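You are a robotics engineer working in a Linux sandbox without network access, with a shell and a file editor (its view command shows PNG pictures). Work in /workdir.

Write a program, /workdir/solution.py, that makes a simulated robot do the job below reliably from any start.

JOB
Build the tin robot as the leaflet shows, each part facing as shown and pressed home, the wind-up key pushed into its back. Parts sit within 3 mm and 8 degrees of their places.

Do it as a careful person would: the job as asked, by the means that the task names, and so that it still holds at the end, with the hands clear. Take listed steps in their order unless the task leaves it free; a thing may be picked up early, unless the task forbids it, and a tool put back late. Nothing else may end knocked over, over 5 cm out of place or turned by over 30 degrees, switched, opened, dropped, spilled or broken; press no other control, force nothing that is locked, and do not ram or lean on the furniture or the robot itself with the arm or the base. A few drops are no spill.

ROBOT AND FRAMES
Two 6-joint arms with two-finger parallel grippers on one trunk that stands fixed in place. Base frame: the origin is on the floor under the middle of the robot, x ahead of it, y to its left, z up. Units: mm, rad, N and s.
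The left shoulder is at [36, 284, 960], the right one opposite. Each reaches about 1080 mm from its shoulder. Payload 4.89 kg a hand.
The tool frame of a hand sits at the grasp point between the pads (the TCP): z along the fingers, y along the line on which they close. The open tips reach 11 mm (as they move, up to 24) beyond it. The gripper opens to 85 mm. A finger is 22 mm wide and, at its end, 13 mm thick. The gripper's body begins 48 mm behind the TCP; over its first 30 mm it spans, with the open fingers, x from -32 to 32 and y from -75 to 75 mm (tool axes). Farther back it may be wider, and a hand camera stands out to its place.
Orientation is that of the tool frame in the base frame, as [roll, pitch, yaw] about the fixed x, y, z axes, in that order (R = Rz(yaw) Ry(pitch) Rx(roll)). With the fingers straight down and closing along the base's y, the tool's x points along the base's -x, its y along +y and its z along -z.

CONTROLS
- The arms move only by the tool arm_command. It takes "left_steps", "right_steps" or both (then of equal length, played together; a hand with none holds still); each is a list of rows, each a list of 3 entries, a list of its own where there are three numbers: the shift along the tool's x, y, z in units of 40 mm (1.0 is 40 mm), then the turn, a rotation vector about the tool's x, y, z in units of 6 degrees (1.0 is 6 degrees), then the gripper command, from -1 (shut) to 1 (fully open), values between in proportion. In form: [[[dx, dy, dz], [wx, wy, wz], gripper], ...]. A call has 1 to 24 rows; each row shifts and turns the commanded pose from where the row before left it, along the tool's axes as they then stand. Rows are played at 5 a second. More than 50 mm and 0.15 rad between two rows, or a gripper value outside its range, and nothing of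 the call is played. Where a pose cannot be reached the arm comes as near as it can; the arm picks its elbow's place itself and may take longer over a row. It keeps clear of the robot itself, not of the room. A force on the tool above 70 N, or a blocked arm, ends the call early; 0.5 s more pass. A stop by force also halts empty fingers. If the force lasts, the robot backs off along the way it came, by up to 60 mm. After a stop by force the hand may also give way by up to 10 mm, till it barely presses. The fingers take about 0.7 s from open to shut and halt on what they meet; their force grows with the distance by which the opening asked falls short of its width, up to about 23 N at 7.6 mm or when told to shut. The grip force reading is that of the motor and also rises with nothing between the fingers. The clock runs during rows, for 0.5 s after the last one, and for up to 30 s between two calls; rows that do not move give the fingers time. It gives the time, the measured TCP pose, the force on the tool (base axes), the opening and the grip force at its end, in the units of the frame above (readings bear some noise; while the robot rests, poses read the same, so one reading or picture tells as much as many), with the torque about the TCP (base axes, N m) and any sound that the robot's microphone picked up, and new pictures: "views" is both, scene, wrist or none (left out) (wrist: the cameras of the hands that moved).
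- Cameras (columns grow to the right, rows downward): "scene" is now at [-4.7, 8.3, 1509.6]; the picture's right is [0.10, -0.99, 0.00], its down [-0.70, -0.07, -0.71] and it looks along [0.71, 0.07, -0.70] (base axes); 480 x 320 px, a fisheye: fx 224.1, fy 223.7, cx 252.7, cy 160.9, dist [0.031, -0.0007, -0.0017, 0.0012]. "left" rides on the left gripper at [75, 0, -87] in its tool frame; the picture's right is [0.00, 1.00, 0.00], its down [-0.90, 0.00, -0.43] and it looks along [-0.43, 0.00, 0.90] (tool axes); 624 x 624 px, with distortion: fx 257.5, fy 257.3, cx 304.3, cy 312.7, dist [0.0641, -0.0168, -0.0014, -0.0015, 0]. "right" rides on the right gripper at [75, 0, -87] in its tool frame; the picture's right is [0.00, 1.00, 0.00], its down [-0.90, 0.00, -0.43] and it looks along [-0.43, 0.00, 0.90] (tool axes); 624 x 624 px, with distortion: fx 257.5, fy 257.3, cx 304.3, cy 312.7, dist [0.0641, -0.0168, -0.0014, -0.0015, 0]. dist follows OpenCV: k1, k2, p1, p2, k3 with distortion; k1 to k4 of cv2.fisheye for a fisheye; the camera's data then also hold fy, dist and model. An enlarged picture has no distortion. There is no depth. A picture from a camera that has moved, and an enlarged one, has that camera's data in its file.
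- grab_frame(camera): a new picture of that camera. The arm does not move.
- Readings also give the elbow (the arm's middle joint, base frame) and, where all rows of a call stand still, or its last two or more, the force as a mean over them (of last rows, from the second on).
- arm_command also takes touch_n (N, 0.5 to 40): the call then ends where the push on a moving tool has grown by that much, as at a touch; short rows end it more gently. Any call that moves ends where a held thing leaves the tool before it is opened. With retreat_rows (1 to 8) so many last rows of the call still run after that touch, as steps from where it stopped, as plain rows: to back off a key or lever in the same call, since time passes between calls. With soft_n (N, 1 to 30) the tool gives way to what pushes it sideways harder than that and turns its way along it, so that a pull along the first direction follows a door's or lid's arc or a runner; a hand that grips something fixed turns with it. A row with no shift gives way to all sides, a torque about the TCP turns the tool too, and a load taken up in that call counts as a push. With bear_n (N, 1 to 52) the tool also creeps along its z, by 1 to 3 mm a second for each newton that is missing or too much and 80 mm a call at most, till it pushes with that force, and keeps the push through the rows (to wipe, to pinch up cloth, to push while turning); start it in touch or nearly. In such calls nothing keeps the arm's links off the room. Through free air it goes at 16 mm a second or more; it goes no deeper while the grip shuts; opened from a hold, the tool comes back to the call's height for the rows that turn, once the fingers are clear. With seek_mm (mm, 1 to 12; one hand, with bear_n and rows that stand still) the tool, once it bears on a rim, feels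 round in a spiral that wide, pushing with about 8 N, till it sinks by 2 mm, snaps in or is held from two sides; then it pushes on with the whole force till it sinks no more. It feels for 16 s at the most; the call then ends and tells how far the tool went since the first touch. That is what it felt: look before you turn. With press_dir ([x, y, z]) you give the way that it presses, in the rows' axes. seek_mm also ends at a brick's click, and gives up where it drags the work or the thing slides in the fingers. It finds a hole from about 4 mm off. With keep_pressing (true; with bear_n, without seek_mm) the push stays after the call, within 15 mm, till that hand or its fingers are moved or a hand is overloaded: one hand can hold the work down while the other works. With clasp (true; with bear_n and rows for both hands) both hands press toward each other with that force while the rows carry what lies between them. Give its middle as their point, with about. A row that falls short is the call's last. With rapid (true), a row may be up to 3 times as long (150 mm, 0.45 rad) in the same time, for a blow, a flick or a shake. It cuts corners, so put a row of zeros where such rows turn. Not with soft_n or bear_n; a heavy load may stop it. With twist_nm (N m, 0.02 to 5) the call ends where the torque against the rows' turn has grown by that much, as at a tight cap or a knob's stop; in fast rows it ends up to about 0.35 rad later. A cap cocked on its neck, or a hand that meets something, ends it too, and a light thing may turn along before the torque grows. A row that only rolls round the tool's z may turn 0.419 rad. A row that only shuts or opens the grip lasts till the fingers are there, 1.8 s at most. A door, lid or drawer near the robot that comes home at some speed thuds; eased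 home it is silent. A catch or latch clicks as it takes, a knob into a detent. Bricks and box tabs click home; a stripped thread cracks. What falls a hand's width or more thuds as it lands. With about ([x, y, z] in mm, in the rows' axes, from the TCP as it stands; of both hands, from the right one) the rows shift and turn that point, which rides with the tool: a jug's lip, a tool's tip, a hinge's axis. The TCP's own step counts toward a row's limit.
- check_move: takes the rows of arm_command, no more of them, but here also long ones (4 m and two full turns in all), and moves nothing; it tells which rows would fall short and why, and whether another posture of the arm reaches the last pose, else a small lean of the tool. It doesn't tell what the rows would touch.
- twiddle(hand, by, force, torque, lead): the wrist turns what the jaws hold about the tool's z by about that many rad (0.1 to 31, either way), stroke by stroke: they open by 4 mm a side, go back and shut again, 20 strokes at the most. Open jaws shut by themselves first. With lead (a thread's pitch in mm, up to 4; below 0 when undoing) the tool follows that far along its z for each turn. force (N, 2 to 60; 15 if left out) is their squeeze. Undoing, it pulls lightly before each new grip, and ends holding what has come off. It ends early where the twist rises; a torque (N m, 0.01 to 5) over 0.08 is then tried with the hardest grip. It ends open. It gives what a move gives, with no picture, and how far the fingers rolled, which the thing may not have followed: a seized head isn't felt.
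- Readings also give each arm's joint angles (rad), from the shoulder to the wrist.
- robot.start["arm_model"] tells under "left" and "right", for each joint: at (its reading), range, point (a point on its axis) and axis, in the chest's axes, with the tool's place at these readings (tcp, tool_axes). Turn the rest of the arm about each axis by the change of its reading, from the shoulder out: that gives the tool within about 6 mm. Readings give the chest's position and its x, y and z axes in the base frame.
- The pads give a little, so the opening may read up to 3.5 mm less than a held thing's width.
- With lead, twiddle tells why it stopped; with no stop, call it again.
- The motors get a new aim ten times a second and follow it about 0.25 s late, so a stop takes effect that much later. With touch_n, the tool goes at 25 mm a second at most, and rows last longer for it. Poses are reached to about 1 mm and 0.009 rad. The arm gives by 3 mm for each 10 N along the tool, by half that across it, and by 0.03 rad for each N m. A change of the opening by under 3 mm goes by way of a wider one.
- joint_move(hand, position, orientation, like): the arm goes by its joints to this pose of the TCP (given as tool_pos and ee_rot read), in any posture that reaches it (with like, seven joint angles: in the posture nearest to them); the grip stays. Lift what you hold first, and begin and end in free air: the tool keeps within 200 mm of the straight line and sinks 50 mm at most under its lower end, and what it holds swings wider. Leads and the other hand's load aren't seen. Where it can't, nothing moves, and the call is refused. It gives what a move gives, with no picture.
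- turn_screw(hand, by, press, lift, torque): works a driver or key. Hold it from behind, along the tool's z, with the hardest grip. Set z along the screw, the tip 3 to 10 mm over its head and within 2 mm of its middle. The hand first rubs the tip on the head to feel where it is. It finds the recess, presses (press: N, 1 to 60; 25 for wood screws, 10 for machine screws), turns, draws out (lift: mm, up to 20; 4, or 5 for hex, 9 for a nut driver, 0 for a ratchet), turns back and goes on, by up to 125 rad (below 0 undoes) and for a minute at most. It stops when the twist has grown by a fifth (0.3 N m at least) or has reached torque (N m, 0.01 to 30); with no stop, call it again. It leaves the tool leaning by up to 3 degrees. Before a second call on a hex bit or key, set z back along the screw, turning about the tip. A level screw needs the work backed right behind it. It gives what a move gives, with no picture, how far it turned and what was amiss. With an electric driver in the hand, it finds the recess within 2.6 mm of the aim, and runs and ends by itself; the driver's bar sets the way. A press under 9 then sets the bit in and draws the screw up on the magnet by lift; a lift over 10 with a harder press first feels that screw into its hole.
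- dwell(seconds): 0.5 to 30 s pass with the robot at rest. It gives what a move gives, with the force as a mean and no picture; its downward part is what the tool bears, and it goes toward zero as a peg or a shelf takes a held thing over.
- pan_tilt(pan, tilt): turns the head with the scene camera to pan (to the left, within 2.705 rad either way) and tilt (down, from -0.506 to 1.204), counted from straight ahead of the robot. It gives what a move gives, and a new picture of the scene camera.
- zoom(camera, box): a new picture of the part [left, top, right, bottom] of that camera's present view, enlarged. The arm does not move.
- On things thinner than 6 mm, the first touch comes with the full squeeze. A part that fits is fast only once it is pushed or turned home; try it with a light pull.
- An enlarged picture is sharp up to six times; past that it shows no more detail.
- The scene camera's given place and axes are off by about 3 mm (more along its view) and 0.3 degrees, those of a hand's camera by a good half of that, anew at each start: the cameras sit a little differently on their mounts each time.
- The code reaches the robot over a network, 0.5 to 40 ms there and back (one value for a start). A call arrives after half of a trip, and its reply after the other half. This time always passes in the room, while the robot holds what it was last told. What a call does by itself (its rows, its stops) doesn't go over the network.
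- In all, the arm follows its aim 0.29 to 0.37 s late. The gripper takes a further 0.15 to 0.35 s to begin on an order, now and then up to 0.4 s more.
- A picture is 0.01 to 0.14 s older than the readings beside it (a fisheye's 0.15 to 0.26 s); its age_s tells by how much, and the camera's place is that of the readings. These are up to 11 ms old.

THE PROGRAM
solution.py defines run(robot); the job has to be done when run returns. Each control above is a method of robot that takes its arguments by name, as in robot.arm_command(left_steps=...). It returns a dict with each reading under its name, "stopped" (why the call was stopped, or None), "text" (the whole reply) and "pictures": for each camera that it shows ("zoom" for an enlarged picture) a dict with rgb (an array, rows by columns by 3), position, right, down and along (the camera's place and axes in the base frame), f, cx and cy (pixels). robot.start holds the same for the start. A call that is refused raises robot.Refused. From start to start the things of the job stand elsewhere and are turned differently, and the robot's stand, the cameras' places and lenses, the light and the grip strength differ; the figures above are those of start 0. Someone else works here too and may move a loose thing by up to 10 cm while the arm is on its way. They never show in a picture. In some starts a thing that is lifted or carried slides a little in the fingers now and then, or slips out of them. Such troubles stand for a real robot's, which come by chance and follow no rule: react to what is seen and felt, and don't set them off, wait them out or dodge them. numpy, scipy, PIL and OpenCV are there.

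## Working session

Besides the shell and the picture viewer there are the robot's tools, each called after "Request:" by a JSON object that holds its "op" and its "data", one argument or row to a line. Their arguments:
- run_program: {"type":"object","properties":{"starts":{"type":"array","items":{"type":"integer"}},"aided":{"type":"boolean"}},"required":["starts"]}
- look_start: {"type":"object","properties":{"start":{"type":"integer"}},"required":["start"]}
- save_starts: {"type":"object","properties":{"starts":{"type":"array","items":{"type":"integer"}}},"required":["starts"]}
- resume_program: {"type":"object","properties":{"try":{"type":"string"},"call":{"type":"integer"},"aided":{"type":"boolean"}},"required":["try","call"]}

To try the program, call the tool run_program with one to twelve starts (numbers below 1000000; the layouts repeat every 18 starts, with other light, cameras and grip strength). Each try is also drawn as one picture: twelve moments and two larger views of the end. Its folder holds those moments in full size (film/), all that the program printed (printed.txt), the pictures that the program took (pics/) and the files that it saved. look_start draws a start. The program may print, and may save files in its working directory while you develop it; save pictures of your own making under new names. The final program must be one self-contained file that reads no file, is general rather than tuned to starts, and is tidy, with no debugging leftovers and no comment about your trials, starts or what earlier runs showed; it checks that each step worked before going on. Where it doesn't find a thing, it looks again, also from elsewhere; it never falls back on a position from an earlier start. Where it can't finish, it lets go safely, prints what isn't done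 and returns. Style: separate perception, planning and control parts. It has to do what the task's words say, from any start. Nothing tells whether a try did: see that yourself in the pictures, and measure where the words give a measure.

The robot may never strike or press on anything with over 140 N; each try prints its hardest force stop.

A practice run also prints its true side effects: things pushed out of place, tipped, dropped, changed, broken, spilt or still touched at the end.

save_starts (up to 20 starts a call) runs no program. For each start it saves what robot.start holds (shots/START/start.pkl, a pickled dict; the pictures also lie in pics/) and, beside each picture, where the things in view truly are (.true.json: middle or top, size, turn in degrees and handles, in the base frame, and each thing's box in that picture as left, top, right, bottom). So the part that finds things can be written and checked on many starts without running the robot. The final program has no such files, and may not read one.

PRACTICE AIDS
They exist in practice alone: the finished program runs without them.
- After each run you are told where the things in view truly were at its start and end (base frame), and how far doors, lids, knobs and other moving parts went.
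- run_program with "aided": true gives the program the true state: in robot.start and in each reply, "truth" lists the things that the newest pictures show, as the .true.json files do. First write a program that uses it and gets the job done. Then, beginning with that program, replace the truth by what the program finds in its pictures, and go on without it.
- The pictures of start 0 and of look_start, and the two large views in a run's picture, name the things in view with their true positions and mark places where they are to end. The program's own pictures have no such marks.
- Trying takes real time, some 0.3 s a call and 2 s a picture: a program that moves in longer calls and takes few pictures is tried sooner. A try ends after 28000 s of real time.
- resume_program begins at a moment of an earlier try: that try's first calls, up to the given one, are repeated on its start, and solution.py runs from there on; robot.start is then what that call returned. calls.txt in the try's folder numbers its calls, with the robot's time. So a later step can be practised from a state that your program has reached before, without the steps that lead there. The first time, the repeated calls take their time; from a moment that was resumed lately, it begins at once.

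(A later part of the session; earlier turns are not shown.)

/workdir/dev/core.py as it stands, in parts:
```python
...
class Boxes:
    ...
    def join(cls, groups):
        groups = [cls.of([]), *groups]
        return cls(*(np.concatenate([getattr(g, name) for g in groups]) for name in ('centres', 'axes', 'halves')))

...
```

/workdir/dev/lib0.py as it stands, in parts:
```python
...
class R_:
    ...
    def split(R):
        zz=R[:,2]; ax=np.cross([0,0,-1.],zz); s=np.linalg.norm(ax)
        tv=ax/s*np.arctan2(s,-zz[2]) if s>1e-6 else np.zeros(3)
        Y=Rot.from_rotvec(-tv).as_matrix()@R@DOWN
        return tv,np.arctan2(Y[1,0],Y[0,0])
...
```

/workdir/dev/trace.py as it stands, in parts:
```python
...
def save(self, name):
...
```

View /tmp/ends.png

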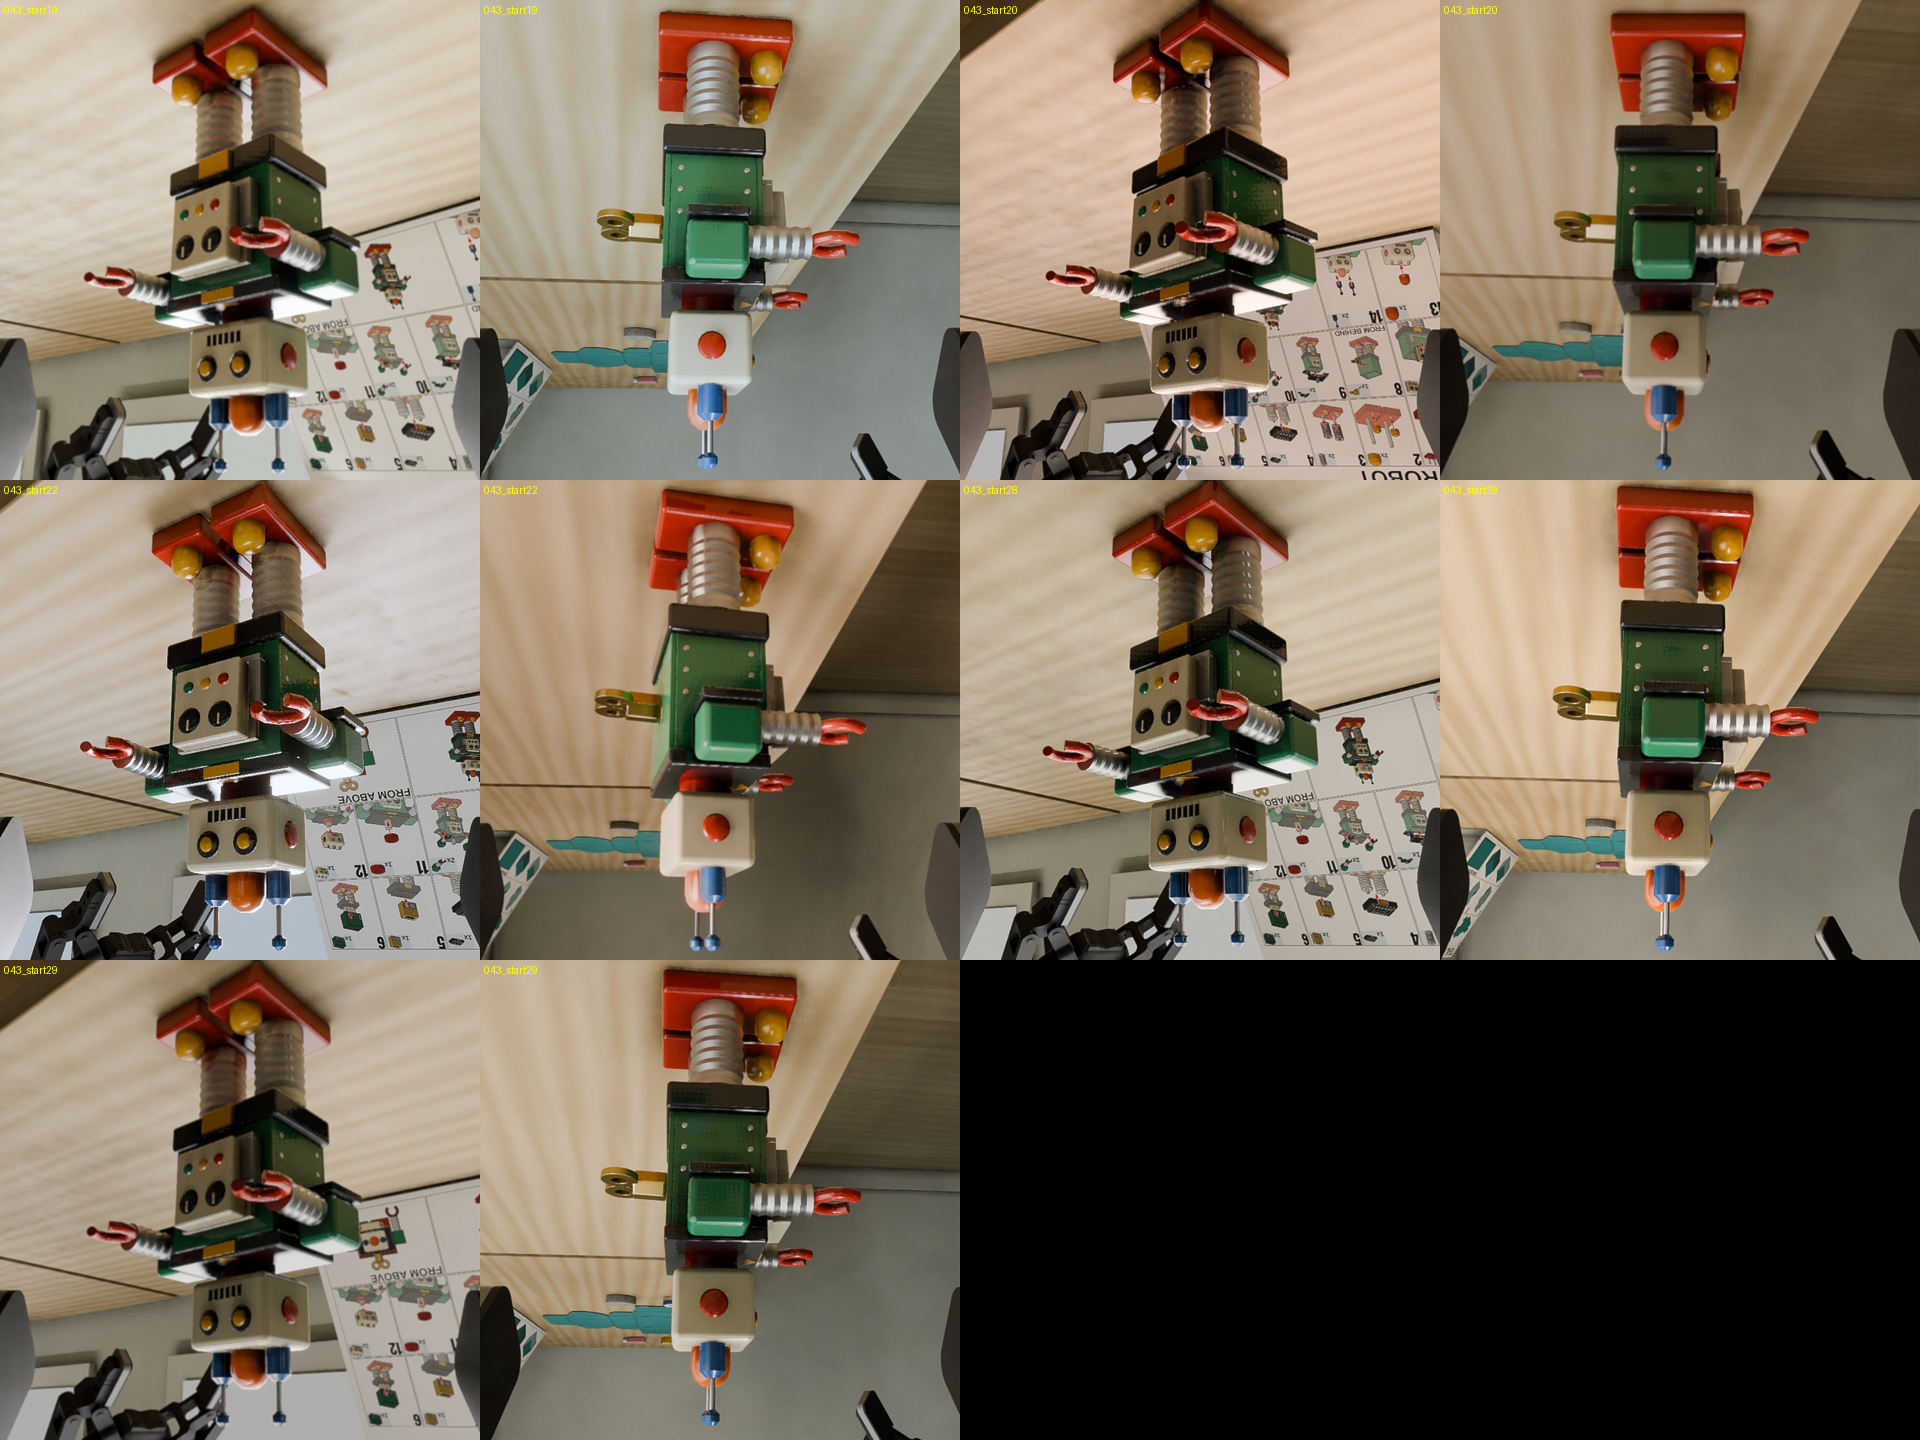

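```bash
cd /workdir; grep -n -B8 -A3 "did not find" runs/0[34]*/trace.txt | grep "shut\|TROUBLE\|fit take" | cut -c1-170 | tail -40; for s in 22 29; do python3 - <<EOF
L=[l.split() for l in open('runs/043_start$s/calls.txt')]
out=[];run=0;t0=0
for l in L:
    if l[3]=='arm_command':
        run+=1
    else:
        if run: out.append(f'{run}a')
        run=0
        out.append(f'z{l[0]}@{float(l[1]):.0f}')
print(' '.join(out[30:]));print()
EOF
done
```

```text
runs/032_start12/trace.txt-70-[296 c137]   fit take [40] leg 0.53/229 [ 0.1 -0.   0. ] r[ 0.  0. -0.]
runs/032_start12/trace.txt-71-[302 c139]    shut 0.0
runs/032_start12/trace.txt:72:[304 c140] TROUBLE in take the fingers did not find the leg
runs/033_start17/trace.txt-48-[165 c67]    shut 52.3
runs/033_start17/trace.txt-54-[185 c76]   fit take [28] lamp 0.82/58 [ 0.3 -0.6  0. ] r[ 0.  0. -0.]
runs/033_start17/trace.txt-55-[191 c78]    shut 0.0
runs/033_start17/trace.txt:56:[193 c79] TROUBLE in take the fingers did not find the lamp
runs/039_start25/trace.txt-117-[430 c201]   fit take [56] panel 0.70/333 [ 0.1 -0.7  0. ] r[ 0.  -0.  -0.4]
runs/039_start25/trace.txt:118:[437 c204] TROUBLE in take the fingers did not find the panel
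1a z35@86 2a z38@93 2a z41@107 6a z48@125 1a z50@129 8a z59@152 2a z62@161 7a z70@180 3a z74@188 4a z79@201 z80@201 8a z89@213 3a z93@221 4a z98@234 z99@234 8a z108@246 4a z113@257 4a z118@271 z119@271 5a z125@282 2a z128@288 3a z132@299 z133@299 4a z138@310 3a z142@318 5a z148@333 z149@333 5a z155@342 3a z159@351 4a z164@365 z165@365 6a z172@374 3a z176@383 6a z183@400 z184@400 5a z190@411 3a z194@422 9a z204@442 z205@442 1a z207@444 z208@444 1a z210@447 z211@447 1a z213@450 z214@450 1a z216@463 1a z218@466 1a z220@470 1a z222@474 3a z226@500 8a z235@519 z236@519 1a z238@522 z239@522 1a z241@524 z242@524 1a z244@527 z245@527 1a z247@539 1a z249@543 1a z251@547 1a z253@551 3a z257@578 6a z264@595 z265@595 6a z272@605 3a z276@618 6a z283@637 z284@637 2a z287@643 z288@643 1a z290@645 z291@646 4a z296@652 z297@652 1a z299@656 z300@656 2a z303@661 z304@661 6a z311@679 4a z316@688 z317@688 1a z319@691 z320@691 1a z322@693 z323@693 1a z325@696 z326@696 2a z329@710 8a z338@732 2a z341@738 4a z346@750 z347@750 2a z350@755 z351@756 1a z353@760 z354@760 2a z357@764 1a z359@769 6a z366@789 4a z371@801 5a z377@817 z378@817 6a z385@830 2a z388@835 5a z394@850 z395@850 6a z402@860 3a z406@871 5a z412@889 z413@889 4a z418@898 3a z422@906 5a z428@920 z429@920 6a z436@930 3a z440@938 9a z450@960 z451@960 1a z453@962 z454@962 1a z456@965 z457@965 1a z459@967 z460@967 1a z462@984 1a z464@988 1a z466@1003 2a z469@1011 4a z474@1022 z475@1022 7a z483@1036 3a z487@1044 4a z492@1058 z493@1058 6a z500@1069 2a z503@1075 5a z509@1091 z510@1091 5a z516@1099 3a z520@1107 5a z526@1123 z527@1123 5a z533@1132 1a z535@1136 7a z543@1156 5a z549@1170 2a z552@1178 1a z554@1180

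1a z36@88 2a z39@95 2a z42@103 1a z44@112 6a z51@132 2a z54@140 7a z62@161 2a z65@167 4a z70@180 z71@180 9a z81@193 3a z85@202 7a z93@220 z94@220 7a z102@231 3a z106@239 4a z111@253 z112@253 6a z119@265 1a z121@270 7a z129@290 3a z133@297 4a z138@309 z139@309 5a z145@321 1a z147@327 7a z155@346 3a z159@353 5a z165@367 z166@368 5a z172@378 3a z176@386 4a z181@398 z182@398 5a z188@407 1a z190@411 7a z198@430 3a z202@438 6a z209@458 z210@458 5a z216@468 3a z220@478 8a z229@496 z230@496 5a z236@505 3a z240@516 5a z246@531 z247@531 4a z252@538 z253@538 1a z255@542 z256@542 2a z259@546 3a z263@554 4a z268@566 z269@566 5a z275@576 3a z279@585 5a z285@600 z286@600 6a z293@610 3a z297@623 5a z303@642 z304@642 6a z311@652 3a z315@661 4a z320@675 z321@675 4a z326@684 1a z328@690 7a z336@709 1a z338@713 4a z343@725 z344@725 9a z354@740 2a z357@746 4a z362@760 z363@760 8a z372@773 3a z376@782 8a z385@803 z386@803 1a z388@805 z389@806 1a z391@808 z392@808 1a z394@810 z395@811 1a z397@822 1a z399@825 1a z401@829 1a z403@832 1a z405@843 1a z407@846 1a z409@850 1a z411@852 2a z414@868 5a z420@884 z421@884 4a z426@892 1a z428@898 8a z437@919 2a z440@926 1a z442@930 1a z444@934 1a z446@937 3a z450@953 5a z456@970 z457@970 6a z464@979 1a z466@983 5a z472@1001 7a z480@1018 2a z483@1025 1a z485@1027
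```

View /workdir/runs/043_start29/film.png

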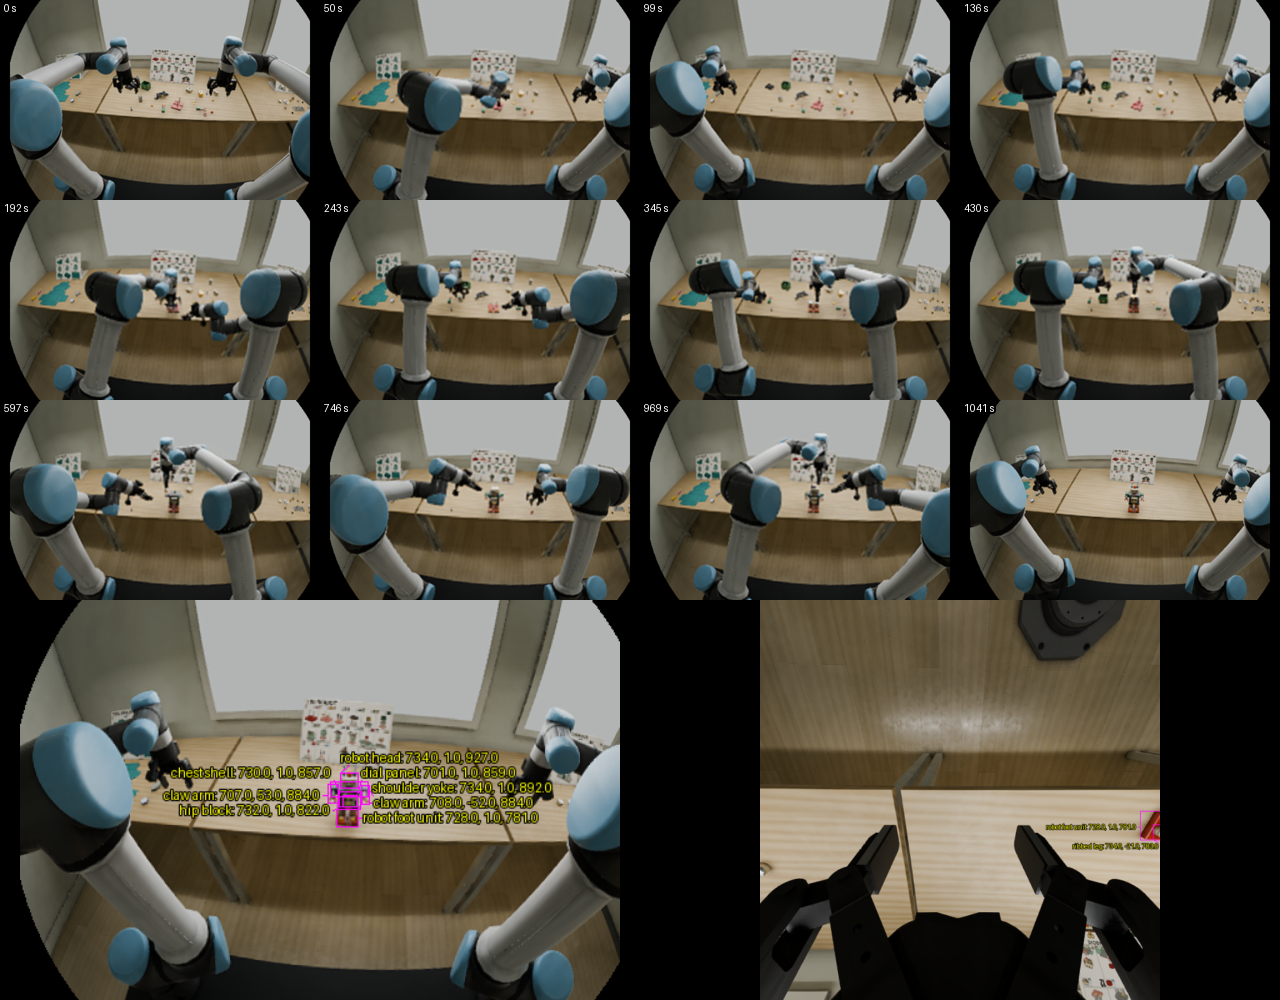

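```bash
cd /workdir && sed -n 108,150p runs/039_start25/trace.txt | cut -c1-230; sed -n 376,386p runs/043_start29/calls.txt | tr '\n' ';'; echo; sed -n 190,266p runs/043_start22/calls.txt | tr '\n' ';' | sed 's/arm_command/a/g; s/ s / /g'; grep -h "took panel" runs/0[34]*/trace.txt | cut -c1-120
```

```text
[415 c193]   fit line_up [53, 54] toy 0.45/1597 [ 0.9 -0.4  0. ] r[-0.1  0.  -0.8] | chest 0.47/1326 [-0.  -0.4 -0.4] r[-0.1 -0.1 -0. ]
[415 c193]   fit line_up [53, 54] chest 0.47/1326 [ 0. -0. -0.] r[-0. -0.  0.]
[415 c193]   badge chest 681.3,0.7,91 54 -0.37
[420 c195]    > r {'soft_n': 30, 'touch_n': 3} [ 0.1 -0.6 -1.1] w 50.0 z 890.1 heard: snap | stopped in row 9 (right hand): the force on the to 
[422 c195]   insert True [0.2 0.1 1. ] r[-0.  -0.  -0.2]
[424 c198]   fit offsets [55] toy 0.42/1449 [0.3 0.2 0. ] r[-0.2  0.1 -0.3]
[424 c198]   fit offsets [55] chest 0.43/883 [ 0.1  0.1 -1.3] r[-0.5  0.3  0.1]
[424 c198]   offs [55] chest [0.1 0.1 0.2] r[-0.5  0.3  0.1]
[424 c198] == state 8 panel call 198 cpu 69
[430 c201]   fit take [56] panel 0.70/333 [ 0.1 -0.7  0. ] r[ 0.  -0.  -0.4]
[437 c204] TROUBLE in take the fingers did not find the panel
[438 c205] == state look_around call 205 cpu 69
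[455 c220]   fit look_around [57, 58, 59, 60, 61, 62, 63, 64] toy 0.48/3261 [-0.2  1.2  0. ] r[0.  0.  0.3]
[455 c220]   find ['panel'] [57, 58, 59, 60, 61, 62, 63, 64] [('panel 600.2,-307.0,19', np.float64(0.74))]
[482 c228]   fit search [65, 66, 67, 68] panel 0.16/1051 [-0.2  0.  -0. ] r[ 0.  -0.   0.3]
[482 c228]   fit search [65, 66, 67, 68] panel 0.16/1054 [-0.2  0.  -0. ] r[ 0.  -0.   0.4]
[482 c228]   fit search [65, 66, 67, 68] panel 0.17/1004 [ 0.   0.2 -1.8] r[-0.6 -1.  -0.9]
[482 c228]   fit search [65, 66, 67, 68] panel 0.17/1006 [-0.   0.2 -1.9] r[-0.6 -1.  -1. ]
[482 c228]   fit search [65, 66, 67, 68] panel 0.17/1021 [-0.5  0.6 -0. ] r[-0.   0.   1.6]
[482 c228]   fit search [65, 66, 67, 68] panel 0.17/1014 [-0.5  0.5 -0. ] r[-0.   0.   1.3]
[482 c228]   fit search [65, 66, 67, 68] panel 0.15/1030 [-0.6 -0.1 -0.4] r[0.  2.1 0.5]
[482 c228]   fit search [65, 66, 67, 68] panel 0.16/1031 [-0.6 -0.2 -0.3] r[-0.2  2.4  0.5]
[482 c228]   fit search [65, 66, 67, 68] panel 0.21/1010 [ 0.2 -0.2 -0. ] r[0.  0.  1.9]
[482 c228]   fit search [65, 66, 67, 68] panel 0.21/1010 [ 0.3 -0.4 -0. ] r[0.  0.  2.7]
[482 c228]   fit search [65, 66, 67, 68] panel 0.24/1059 [-0.8  0.5  0.6] r[ 0.6  0.5 -4.3]
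[482 c228]   fit search [65, 66, 67, 68] panel 0.25/1059 [-0.9  0.5  0.6] r[ 0.5  0.5 -4.4]
[482 c228]   fit search [65, 66, 67, 68] panel 0.21/1031 [ 0.1 -0.2  0. ] r[ 0.  -0.   0.7]
[482 c228]   fit search [65, 66, 67, 68] panel 0.21/1032 [ 0.1 -0.1  0. ] r[ 0.  -0.   0.6]
[482 c228]   fit search [65, 66, 67, 68] panel 0.26/1049 [-0.  -0.   0.5] r[0.3 0.2 0.1]
[482 c228]   fit search [65, 66, 67, 68] panel 0.28/1089 [-0.  -0.1  0.5] r[0.2 0.1 0.2]
[482 c228]   fit search [65, 66, 67, 68] panel 0.32/1037 [-0. -0.  0.] r[-0.   0.  -0.2]
[482 c228]   fit search [65, 66, 67, 68] panel 0.32/1037 [0. 0. 0.] r[-0.   0.  -0.2]
[482 c228]   fit search [65, 66, 67, 68] panel 0.37/1037 [-0.  -0.1  0.3] r[-0.5 -0.   0.1]
[482 c228]   fit search [65, 66, 67, 68] panel 0.37/1039 [ 0.  -0.1  0.3] r[-0.5 -0.1  0.1]
[482 c228]   fit search [65, 66, 67, 68] panel 0.35/985 [ 0.1 -0.1  0. ] r[0. 0. 0.]
[482 c228]   fit search [65, 66, 67, 68] panel 0.35/985 [ 0.1 -0.1  0. ] r[0. 0. 0.]
[482 c228]   fit search [65, 66, 67, 68] panel 0.44/1005 [-0.  -0.1  0.4] r[-0.3  0.1  0.2]
[482 c228]   fit search [65, 66, 67, 68] panel 0.44/996 [-0.  -0.1  0.4] r[-0.3  0.1  0.2]
[482 c228]   ident ['panel'] [65, 66, 67, 68] panel 600.7,-308.3,18 0.29 25s
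[482 c228] found panel 600.7,-308.3,18 
[482 c228] == state 8 panel call 228 cpu 108
[520 c232]   fit take [69] panel 0.68/331 [-0.2  0.1  0. ] r[-0.   0.   0.5]
[526 c235]    shut 40.2
376 781.5 s zoom;377 785.8 s arm_command;378 787.2 s arm_command;379 792.7 s arm_command;380 793.4 s arm_command;381 796.9 s arm_command;382 798.9 s arm_command;383 801.6 s arm_command;384 802.8 s arm_command;385 802.9 s zoom;386 802.9 s zoom;
190 410.8 zoom;191 417.1 a;192 418.7 a;193 422.2 a;194 422.2 zoom;195 426.5 a;196 427.4 a;197 428.8 a;198 430.5 a;199 431.7 a;200 434.4 a;201 438.9 a;202 440.5 a;203 441.8 a;204 441.8 zoom;205 441.9 zoom;206 444.4 a;207 444.4 zoom;208 444.5 zoom;209 447.2 a;210 447.3 zoom;211 447.4 zoom;212 449.8 a;213 449.9 zoom;214 449.9 zoom;215 462.7 a;216 462.7 zoom;217 466.4 a;218 466.4 zoom;219 470.4 a;220 470.4 zoom;221 474.1 a;222 474.2 zoom;223 491.5 a;224 497.0 a;225 500.2 a;226 500.2 zoom;227 504.5 a;228 506.1 a;229 507.6 a;230 508.9 a;231 511.7 a;232 516.2 a;233 517.9 a;234 519.1 a;235 519.1 zoom;236 519.2 zoom;237 521.7 a;238 521.7 zoom;239 521.8 zoom;240 524.2 a;241 524.3 zoom;242 524.3 zoom;243 526.8 a;244 526.9 zoom;245 526.9 zoom;246 539.2 a;247 539.2 zoom;248 542.9 a;249 543.0 zoom;250 546.9 a;251 546.9 zoom;252 550.6 a;253 550.7 zoom;254 568.6 a;255 574.1 a;256 577.4 a;257 577.5 zoom;258 581.7 a;259 583.3 a;260 584.4 a;261 589.9 a;262 593.3 a;263 595.2 a;264 595.2 zoom;265 595.3 zoom;266 597.6 a;[347 c156]   took panel 886.7,-355.8,107 right w 40.0 (40.2) tilt 1 [-0.8  0.   0.5] r[0. 0. 0.]
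[682 c308]   took panel 822.6,-335.3,-162 right w 39.9 (40.2) tilt 0 [-0.8  0.  -0. ] r[0. 0. 0.]
[759 c340]   took panel 860.4,-471.9,34 up[-0.  1. -0.] right w 41.9 (42.1) tilt 1 [-0.1  0.   0.7] r[0. 0. 0.]
[830 c371]   took panel 725.6,-464.5,-18 up[-0.  1. -0.] right w 47.9 (48.0) tilt 46 [ 0.3  0.  -0. ] r[0. 0. 0.]
[890 c391]   took panel 741.4,-450.1,-90 up[-0. -0. -1.] right w 48.3 (48.0) tilt 38 [-0.2  0.   0.6] r[0. 0. 0.]
[914 c402]   took panel 738.5,-449.0,-135 up[ 0.  1. -0.] right w 48.0 (48.0) tilt 32 [-0.5  0.   0.4] r[-0.  0. -0.]
[980 c432]   took panel 745.6,-458.3,46 up[ 0.  1. -0.] right w 47.9 (48.0) tilt 46 [-0.1  0.   0.6] r[0. 0. 0.]
[1040 c452]   took panel 741.2,-450.2,-91 up[-0.  0. -1.] right w 48.3 (48.0) tilt 37 [0.3 0.  0.6] r[0. 0. 0.]
[1065 c463]   took panel 739.1,-448.3,-135 up[ 0.  1. -0.] right w 48.1 (48.0) tilt 31 [-0.5  0.   0.1] r[-0.  0. -0.]
[398 c199]   took panel 827.8,-395.1,-78 right w 39.9 (40.2) tilt 0 [-0.3  0.   0.9] r[0. 0. 0.]
[631 c285]   took panel 919.2,-356.4,-140 right w 39.8 (40.2) tilt 0 [0.2 0.  0.6] r[0. 0. 0.]
[541 c248]   took panel 786.9,-324.0,-83 right w 39.9 (40.2) tilt 0 [0.  0.  0.9] r[0. 0. 0.]
[740 c309]   took panel 673.2,-113.5,22 right w 40.1 (40.2) tilt 0 [0.2 0.  1. ] r[0. 0. 0.]
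[391 c186]   took panel 946.0,-136.5,153 right w 13.8 (14.1) tilt 15 [0.1 0.  0.2] r[ 0. -0.  0.]
[418 c198]   took panel 830.8,-150.6,180 right w 39.8 (40.2) tilt 0 [-0.3  0.   0.9] r[0. 0. 0.]
[547 c256]   took panel 801.1,-470.2,162 right w 39.7 (40.2) tilt 0 [-0.1  0.   0.9] r[0. 0. 0.]
[570 c242]   took panel 977.1,-354.6,0 right w 14.0 (14.1) tilt 15 [-0.   0.  -0.1] r[ 0. -0.  0.]
[598 c254]   took panel 770.1,-359.9,-0 right w 40.0 (40.2) tilt 0 [0.2 0.  0.4] r[0. 0. 0.]
[524 c245]   took panel 801.8,-65.0,-129 right w 40.2 (40.2) tilt 0 [0.1 0.  0.7] r[0. 0. 0.]
[384 c194]   took panel 827.4,-394.9,-78 right w 40.0 (40.2) tilt 0 [0.3 0.  0.6] r[0. 0. 0.]
[419 c196]   took panel 939.2,-122.3,79 right w 47.9 (48.0) tilt 15 [ 0.1 -0.  -0.4] r[ 0. -0.  0.]
[447 c208]   took panel 710.8,-120.6,90 right w 39.8 (40.2) tilt 0 [0.6 0.  0.2] r[0. 0. 0.]
[458 c217]   took panel 801.3,-470.3,162 right w 40.0 (40.2) tilt 0 [0.2 0.  0.4] r[0. 0. 0.]
[402 c195]   took panel 916.3,-395.6,-42 right w 40.0 (40.2) tilt 0 [-0.3  0.   0.8] r[0. 0. 0.]
[488 c230]   took panel 886.8,-355.8,107 right w 40.0 (40.2) tilt 0 [0.1 0.  0.9] r[0. 0. 0.]
[526 c235]   took panel 600.4,-308.2,19 right w 40.2 (40.2) tilt 0 [ 0.1  0.  -0. ] r[0. 0. 0.]
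[431 c197]   took panel 886.9,-356.4,107 right w 40.2 (40.2) tilt 0 [-0.6  0.   0.6] r[0. 0. 0.]
[473 c219]   took panel 977.2,-354.9,0 right w 14.1 (14.1) tilt 15 [-0.1  0.  -0.1] r[ 0. -0.  0.]
[501 c231]   took panel 770.8,-360.2,-0 right w 39.9 (40.2) tilt 0 [0.3 0.  0.5] r[0. 0. 0.]
[400 c194]   took panel 886.6,-356.5,107 right w 40.0 (40.2) tilt 0 [0.4 0.  1.3] r[0. 0. 0.]
[441 c209]   took panel 747.7,-268.5,-76 right w 40.2 (40.2) tilt 0 [-0.1  0.   0.3] r[0. 0. 0.]
[519 c241]   took panel 690.8,-148.0,-87 right w 39.9 (40.2) tilt 0 [-0.4  0.   0. ] r[0. 0. 0.]
[476 c221]   took panel 828.2,-184.5,-52 right w 40.0 (40.2) tilt 0 [0.1 0.  1.4] r[0. 0. 0.]
[475 c240]   took panel 801.3,-469.9,162 right w 39.9 (40.2) tilt 0 [-0.3  0.   0.1] r[0. 0. 0.]
```

```bash
cd /workdir && python3 - <<'EOF'
import glob,os
from PIL import Image, ImageDraw
def zooms(r):
    calls=[int(l.split()[0]) for l in open(f'runs/{r}/calls.txt') if 'zoom' in l]
    fs=sorted(glob.glob(f'runs/{r}/pics/*zoom.png'), key=lambda f:int(os.path.basename(f).split('_')[0]))
    return dict(zip(calls,fs))
z=zooms('043_start22')
cs=[194,216,218,220,222,226,247,249,251,253,257,264]
S=400
im=Image.new('RGB',(S*4,S*3))
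for k,c in enumerate(cs):
    p=Image.open(z[c]).convert('RGB').rotate(180); p.thumbnail((S,S)); ImageDraw.Draw(p).text((4,4),str(c),fill=(255,255,0)); im.paste(p,(S*(k%4),S*(k//4)))
im.save('/tmp/p.png')
EOF
```

```text
(no output)
```

View /tmp/p.png

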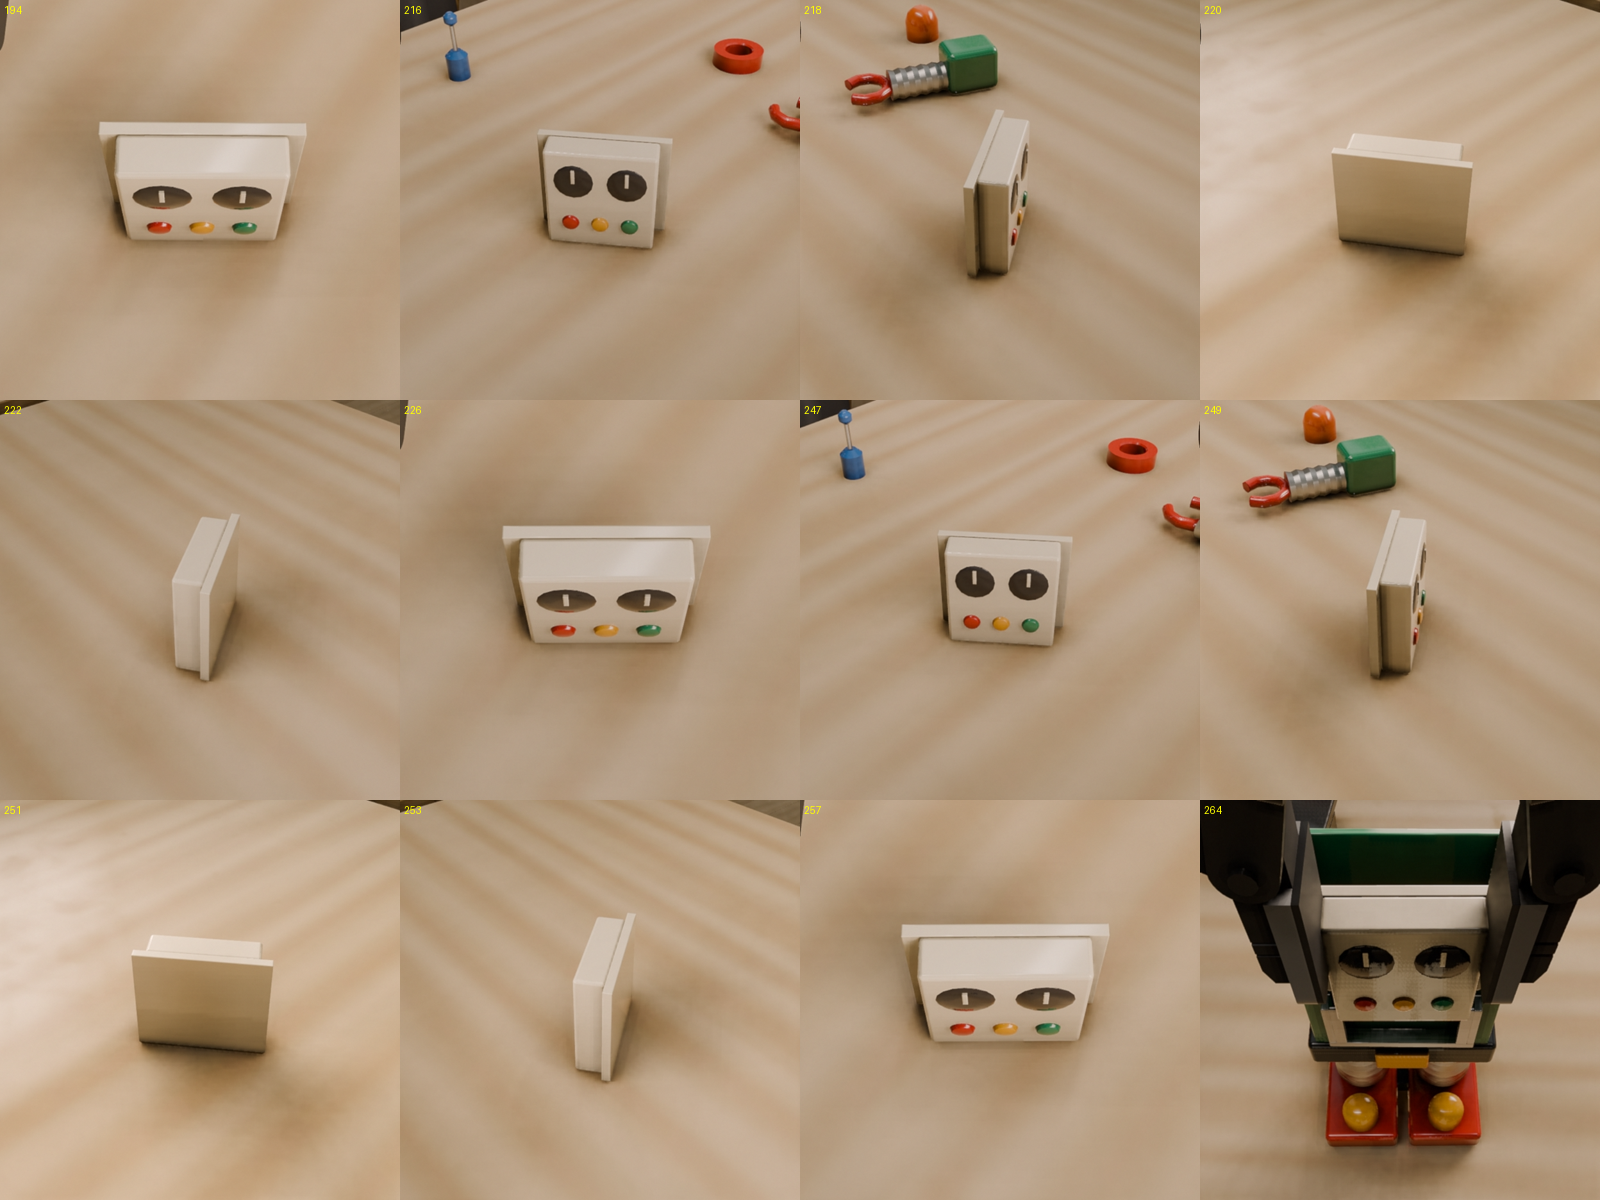

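```bash
cd /workdir && python3 - <<'EOF'
import glob,os
from PIL import Image, ImageDraw
def zooms(r):
    calls=[int(l.split()[0]) for l in open(f'runs/{r}/calls.txt') if 'zoom' in l]
    fs=sorted(glob.glob(f'runs/{r}/pics/*zoom.png'), key=lambda f:int(os.path.basename(f).split('_')[0]))
    return dict(zip(calls,fs))
z=zooms('043_start22')
cs=[283,287,290,296,284,288,291,297,299,303,346,353,300,304,347,354]
S=450
im=Image.new('RGB',(S*4,S*4))
for k,c in enumerate(cs):
    p=Image.open(z[c]).convert('RGB').rotate(180); p.thumbnail((S,S)); ImageDraw.Draw(p).text((4,4),str(c),fill=(255,255,0)); im.paste(p,(S*(k%4),S*(k//4)))
im.save('/tmp/p.png')
EOF
sed -n 276,312p runs/043_start22/calls.txt | tr '\n' ';' | sed 's/arm_command/a/g; s/ s / /g'; echo; for f in runs/0[34]*/trace.txt; do awk -v f=$f '/== state 9 key/{k=1} /== state 10/{k=0} k && /insert/{print f, $0}' $f; done | cut -c1-120
```

```text
276 618.3 zoom;277 622.5 a;278 624.8 a;279 625.9 a;280 632.3 a;281 633.1 a;282 637.2 a;283 637.3 zoom;284 637.3 zoom;285 639.9 a;286 642.6 a;287 642.6 zoom;288 642.7 zoom;289 645.4 a;290 645.4 zoom;291 645.5 zoom;292 647.8 a;293 648.6 a;294 649.5 a;295 652.3 a;296 652.4 zoom;297 652.4 zoom;298 655.4 a;299 655.5 zoom;300 655.5 zoom;301 657.9 a;302 660.7 a;303 660.8 zoom;304 660.8 zoom;305 663.8 a;306 667.9 a;307 670.8 a;308 675.5 a;309 677.1 a;310 678.8 a;311 678.8 zoom;312 681.0 a;
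runs/032_start10/trace.txt [448 c227]   insert True [ 0.1 -0.3  0.5] r[0.6 0.5 0.3]
runs/032_start11/trace.txt [684 c314]   insert True [ 0.6 -0.  -0.1] r[-0.5  0.1 -0.2]
runs/032_start12/trace.txt [592 c275]   insert True [-0.1 -0.2 -0.1] r[-0.  -0.1 -0.2]
runs/032_start13/trace.txt [801 c339]   insert True [ 0.3 -0.1  0.2] r[ 0.2  0.9 -0.1]
runs/033_start14/trace.txt [472 c228]   insert True [ 0.   0.1 -0.9] r[-0.  -0.1  0.2]
runs/033_start15/trace.txt [614 c293]   insert True [ 0.3 -0.7 -0.1] r[ 0.4 -0.1 -0.5]
runs/033_start16/trace.txt [652 c281]   insert True [ 1.1 -0.7  0.6] r[ 0.6 -0.4  0.4]
runs/033_start17/trace.txt [575 c273]   insert True [-0.5 -0.4  0.2] r[ 0.2 -0.1 -0.1]
runs/035_start10/trace.txt [430 c221]   insert True [-0.2 -0.1  0.4] r[-0.6  0.1  0.6]
runs/036_start1/trace.txt [508 c241]   insert True [ 0.6 -0.1  0.1] r[ 0.3  0.2 -0.1]
runs/036_start15/trace.txt [533 c258]   insert True [ 0.  -0.2 -0.4] r[ 0.8  0.3 -0.7]
runs/037_start6/trace.txt [484 c238]   insert True [-0.5 -0.   1. ] r[0.5 0.1 0.6]
runs/037_start8/trace.txt [585 c277]   insert True [-0.2  0.  -0.4] r[-0.  -0.3  0.5]
runs/039_start25/trace.txt [581 c263]   insert True [ 1.1 -0.1 -0.4] r[0.3 0.  0.4]
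runs/039_start26/trace.txt [500 c231]   insert True [ 0.4 -0.1 -0.8] r[ 0.7 -0.  -0.2]
runs/041_start16/trace.txt [561 c266]   insert True [ 0.4 -0.2  0.5] r[ 0.4 -0.   0.3]
runs/041_start26/trace.txt [463 c227]   insert True [-0.7 -0.1 -0.2] r[ 0.5 -0.3  0.4]
runs/042_start18/trace.txt [485 c234]   insert True [ 0.  -0.1  0.4] r[ 0.8 -0.6 -0.1]
runs/042_start21/trace.txt [566 c266]   insert True [-0.7 -0.2  0.3] r[ 0.3  0.4 -0.8]
runs/042_start27/trace.txt [542 c255]   insert True [ 0.5 -0.   0.5] r[0.3 0.3 0.9]
runs/042_start33/trace.txt [532 c269]   insert True [ 0.5 -0.2 -0.3] r[0.4 0.2 0.1]
```

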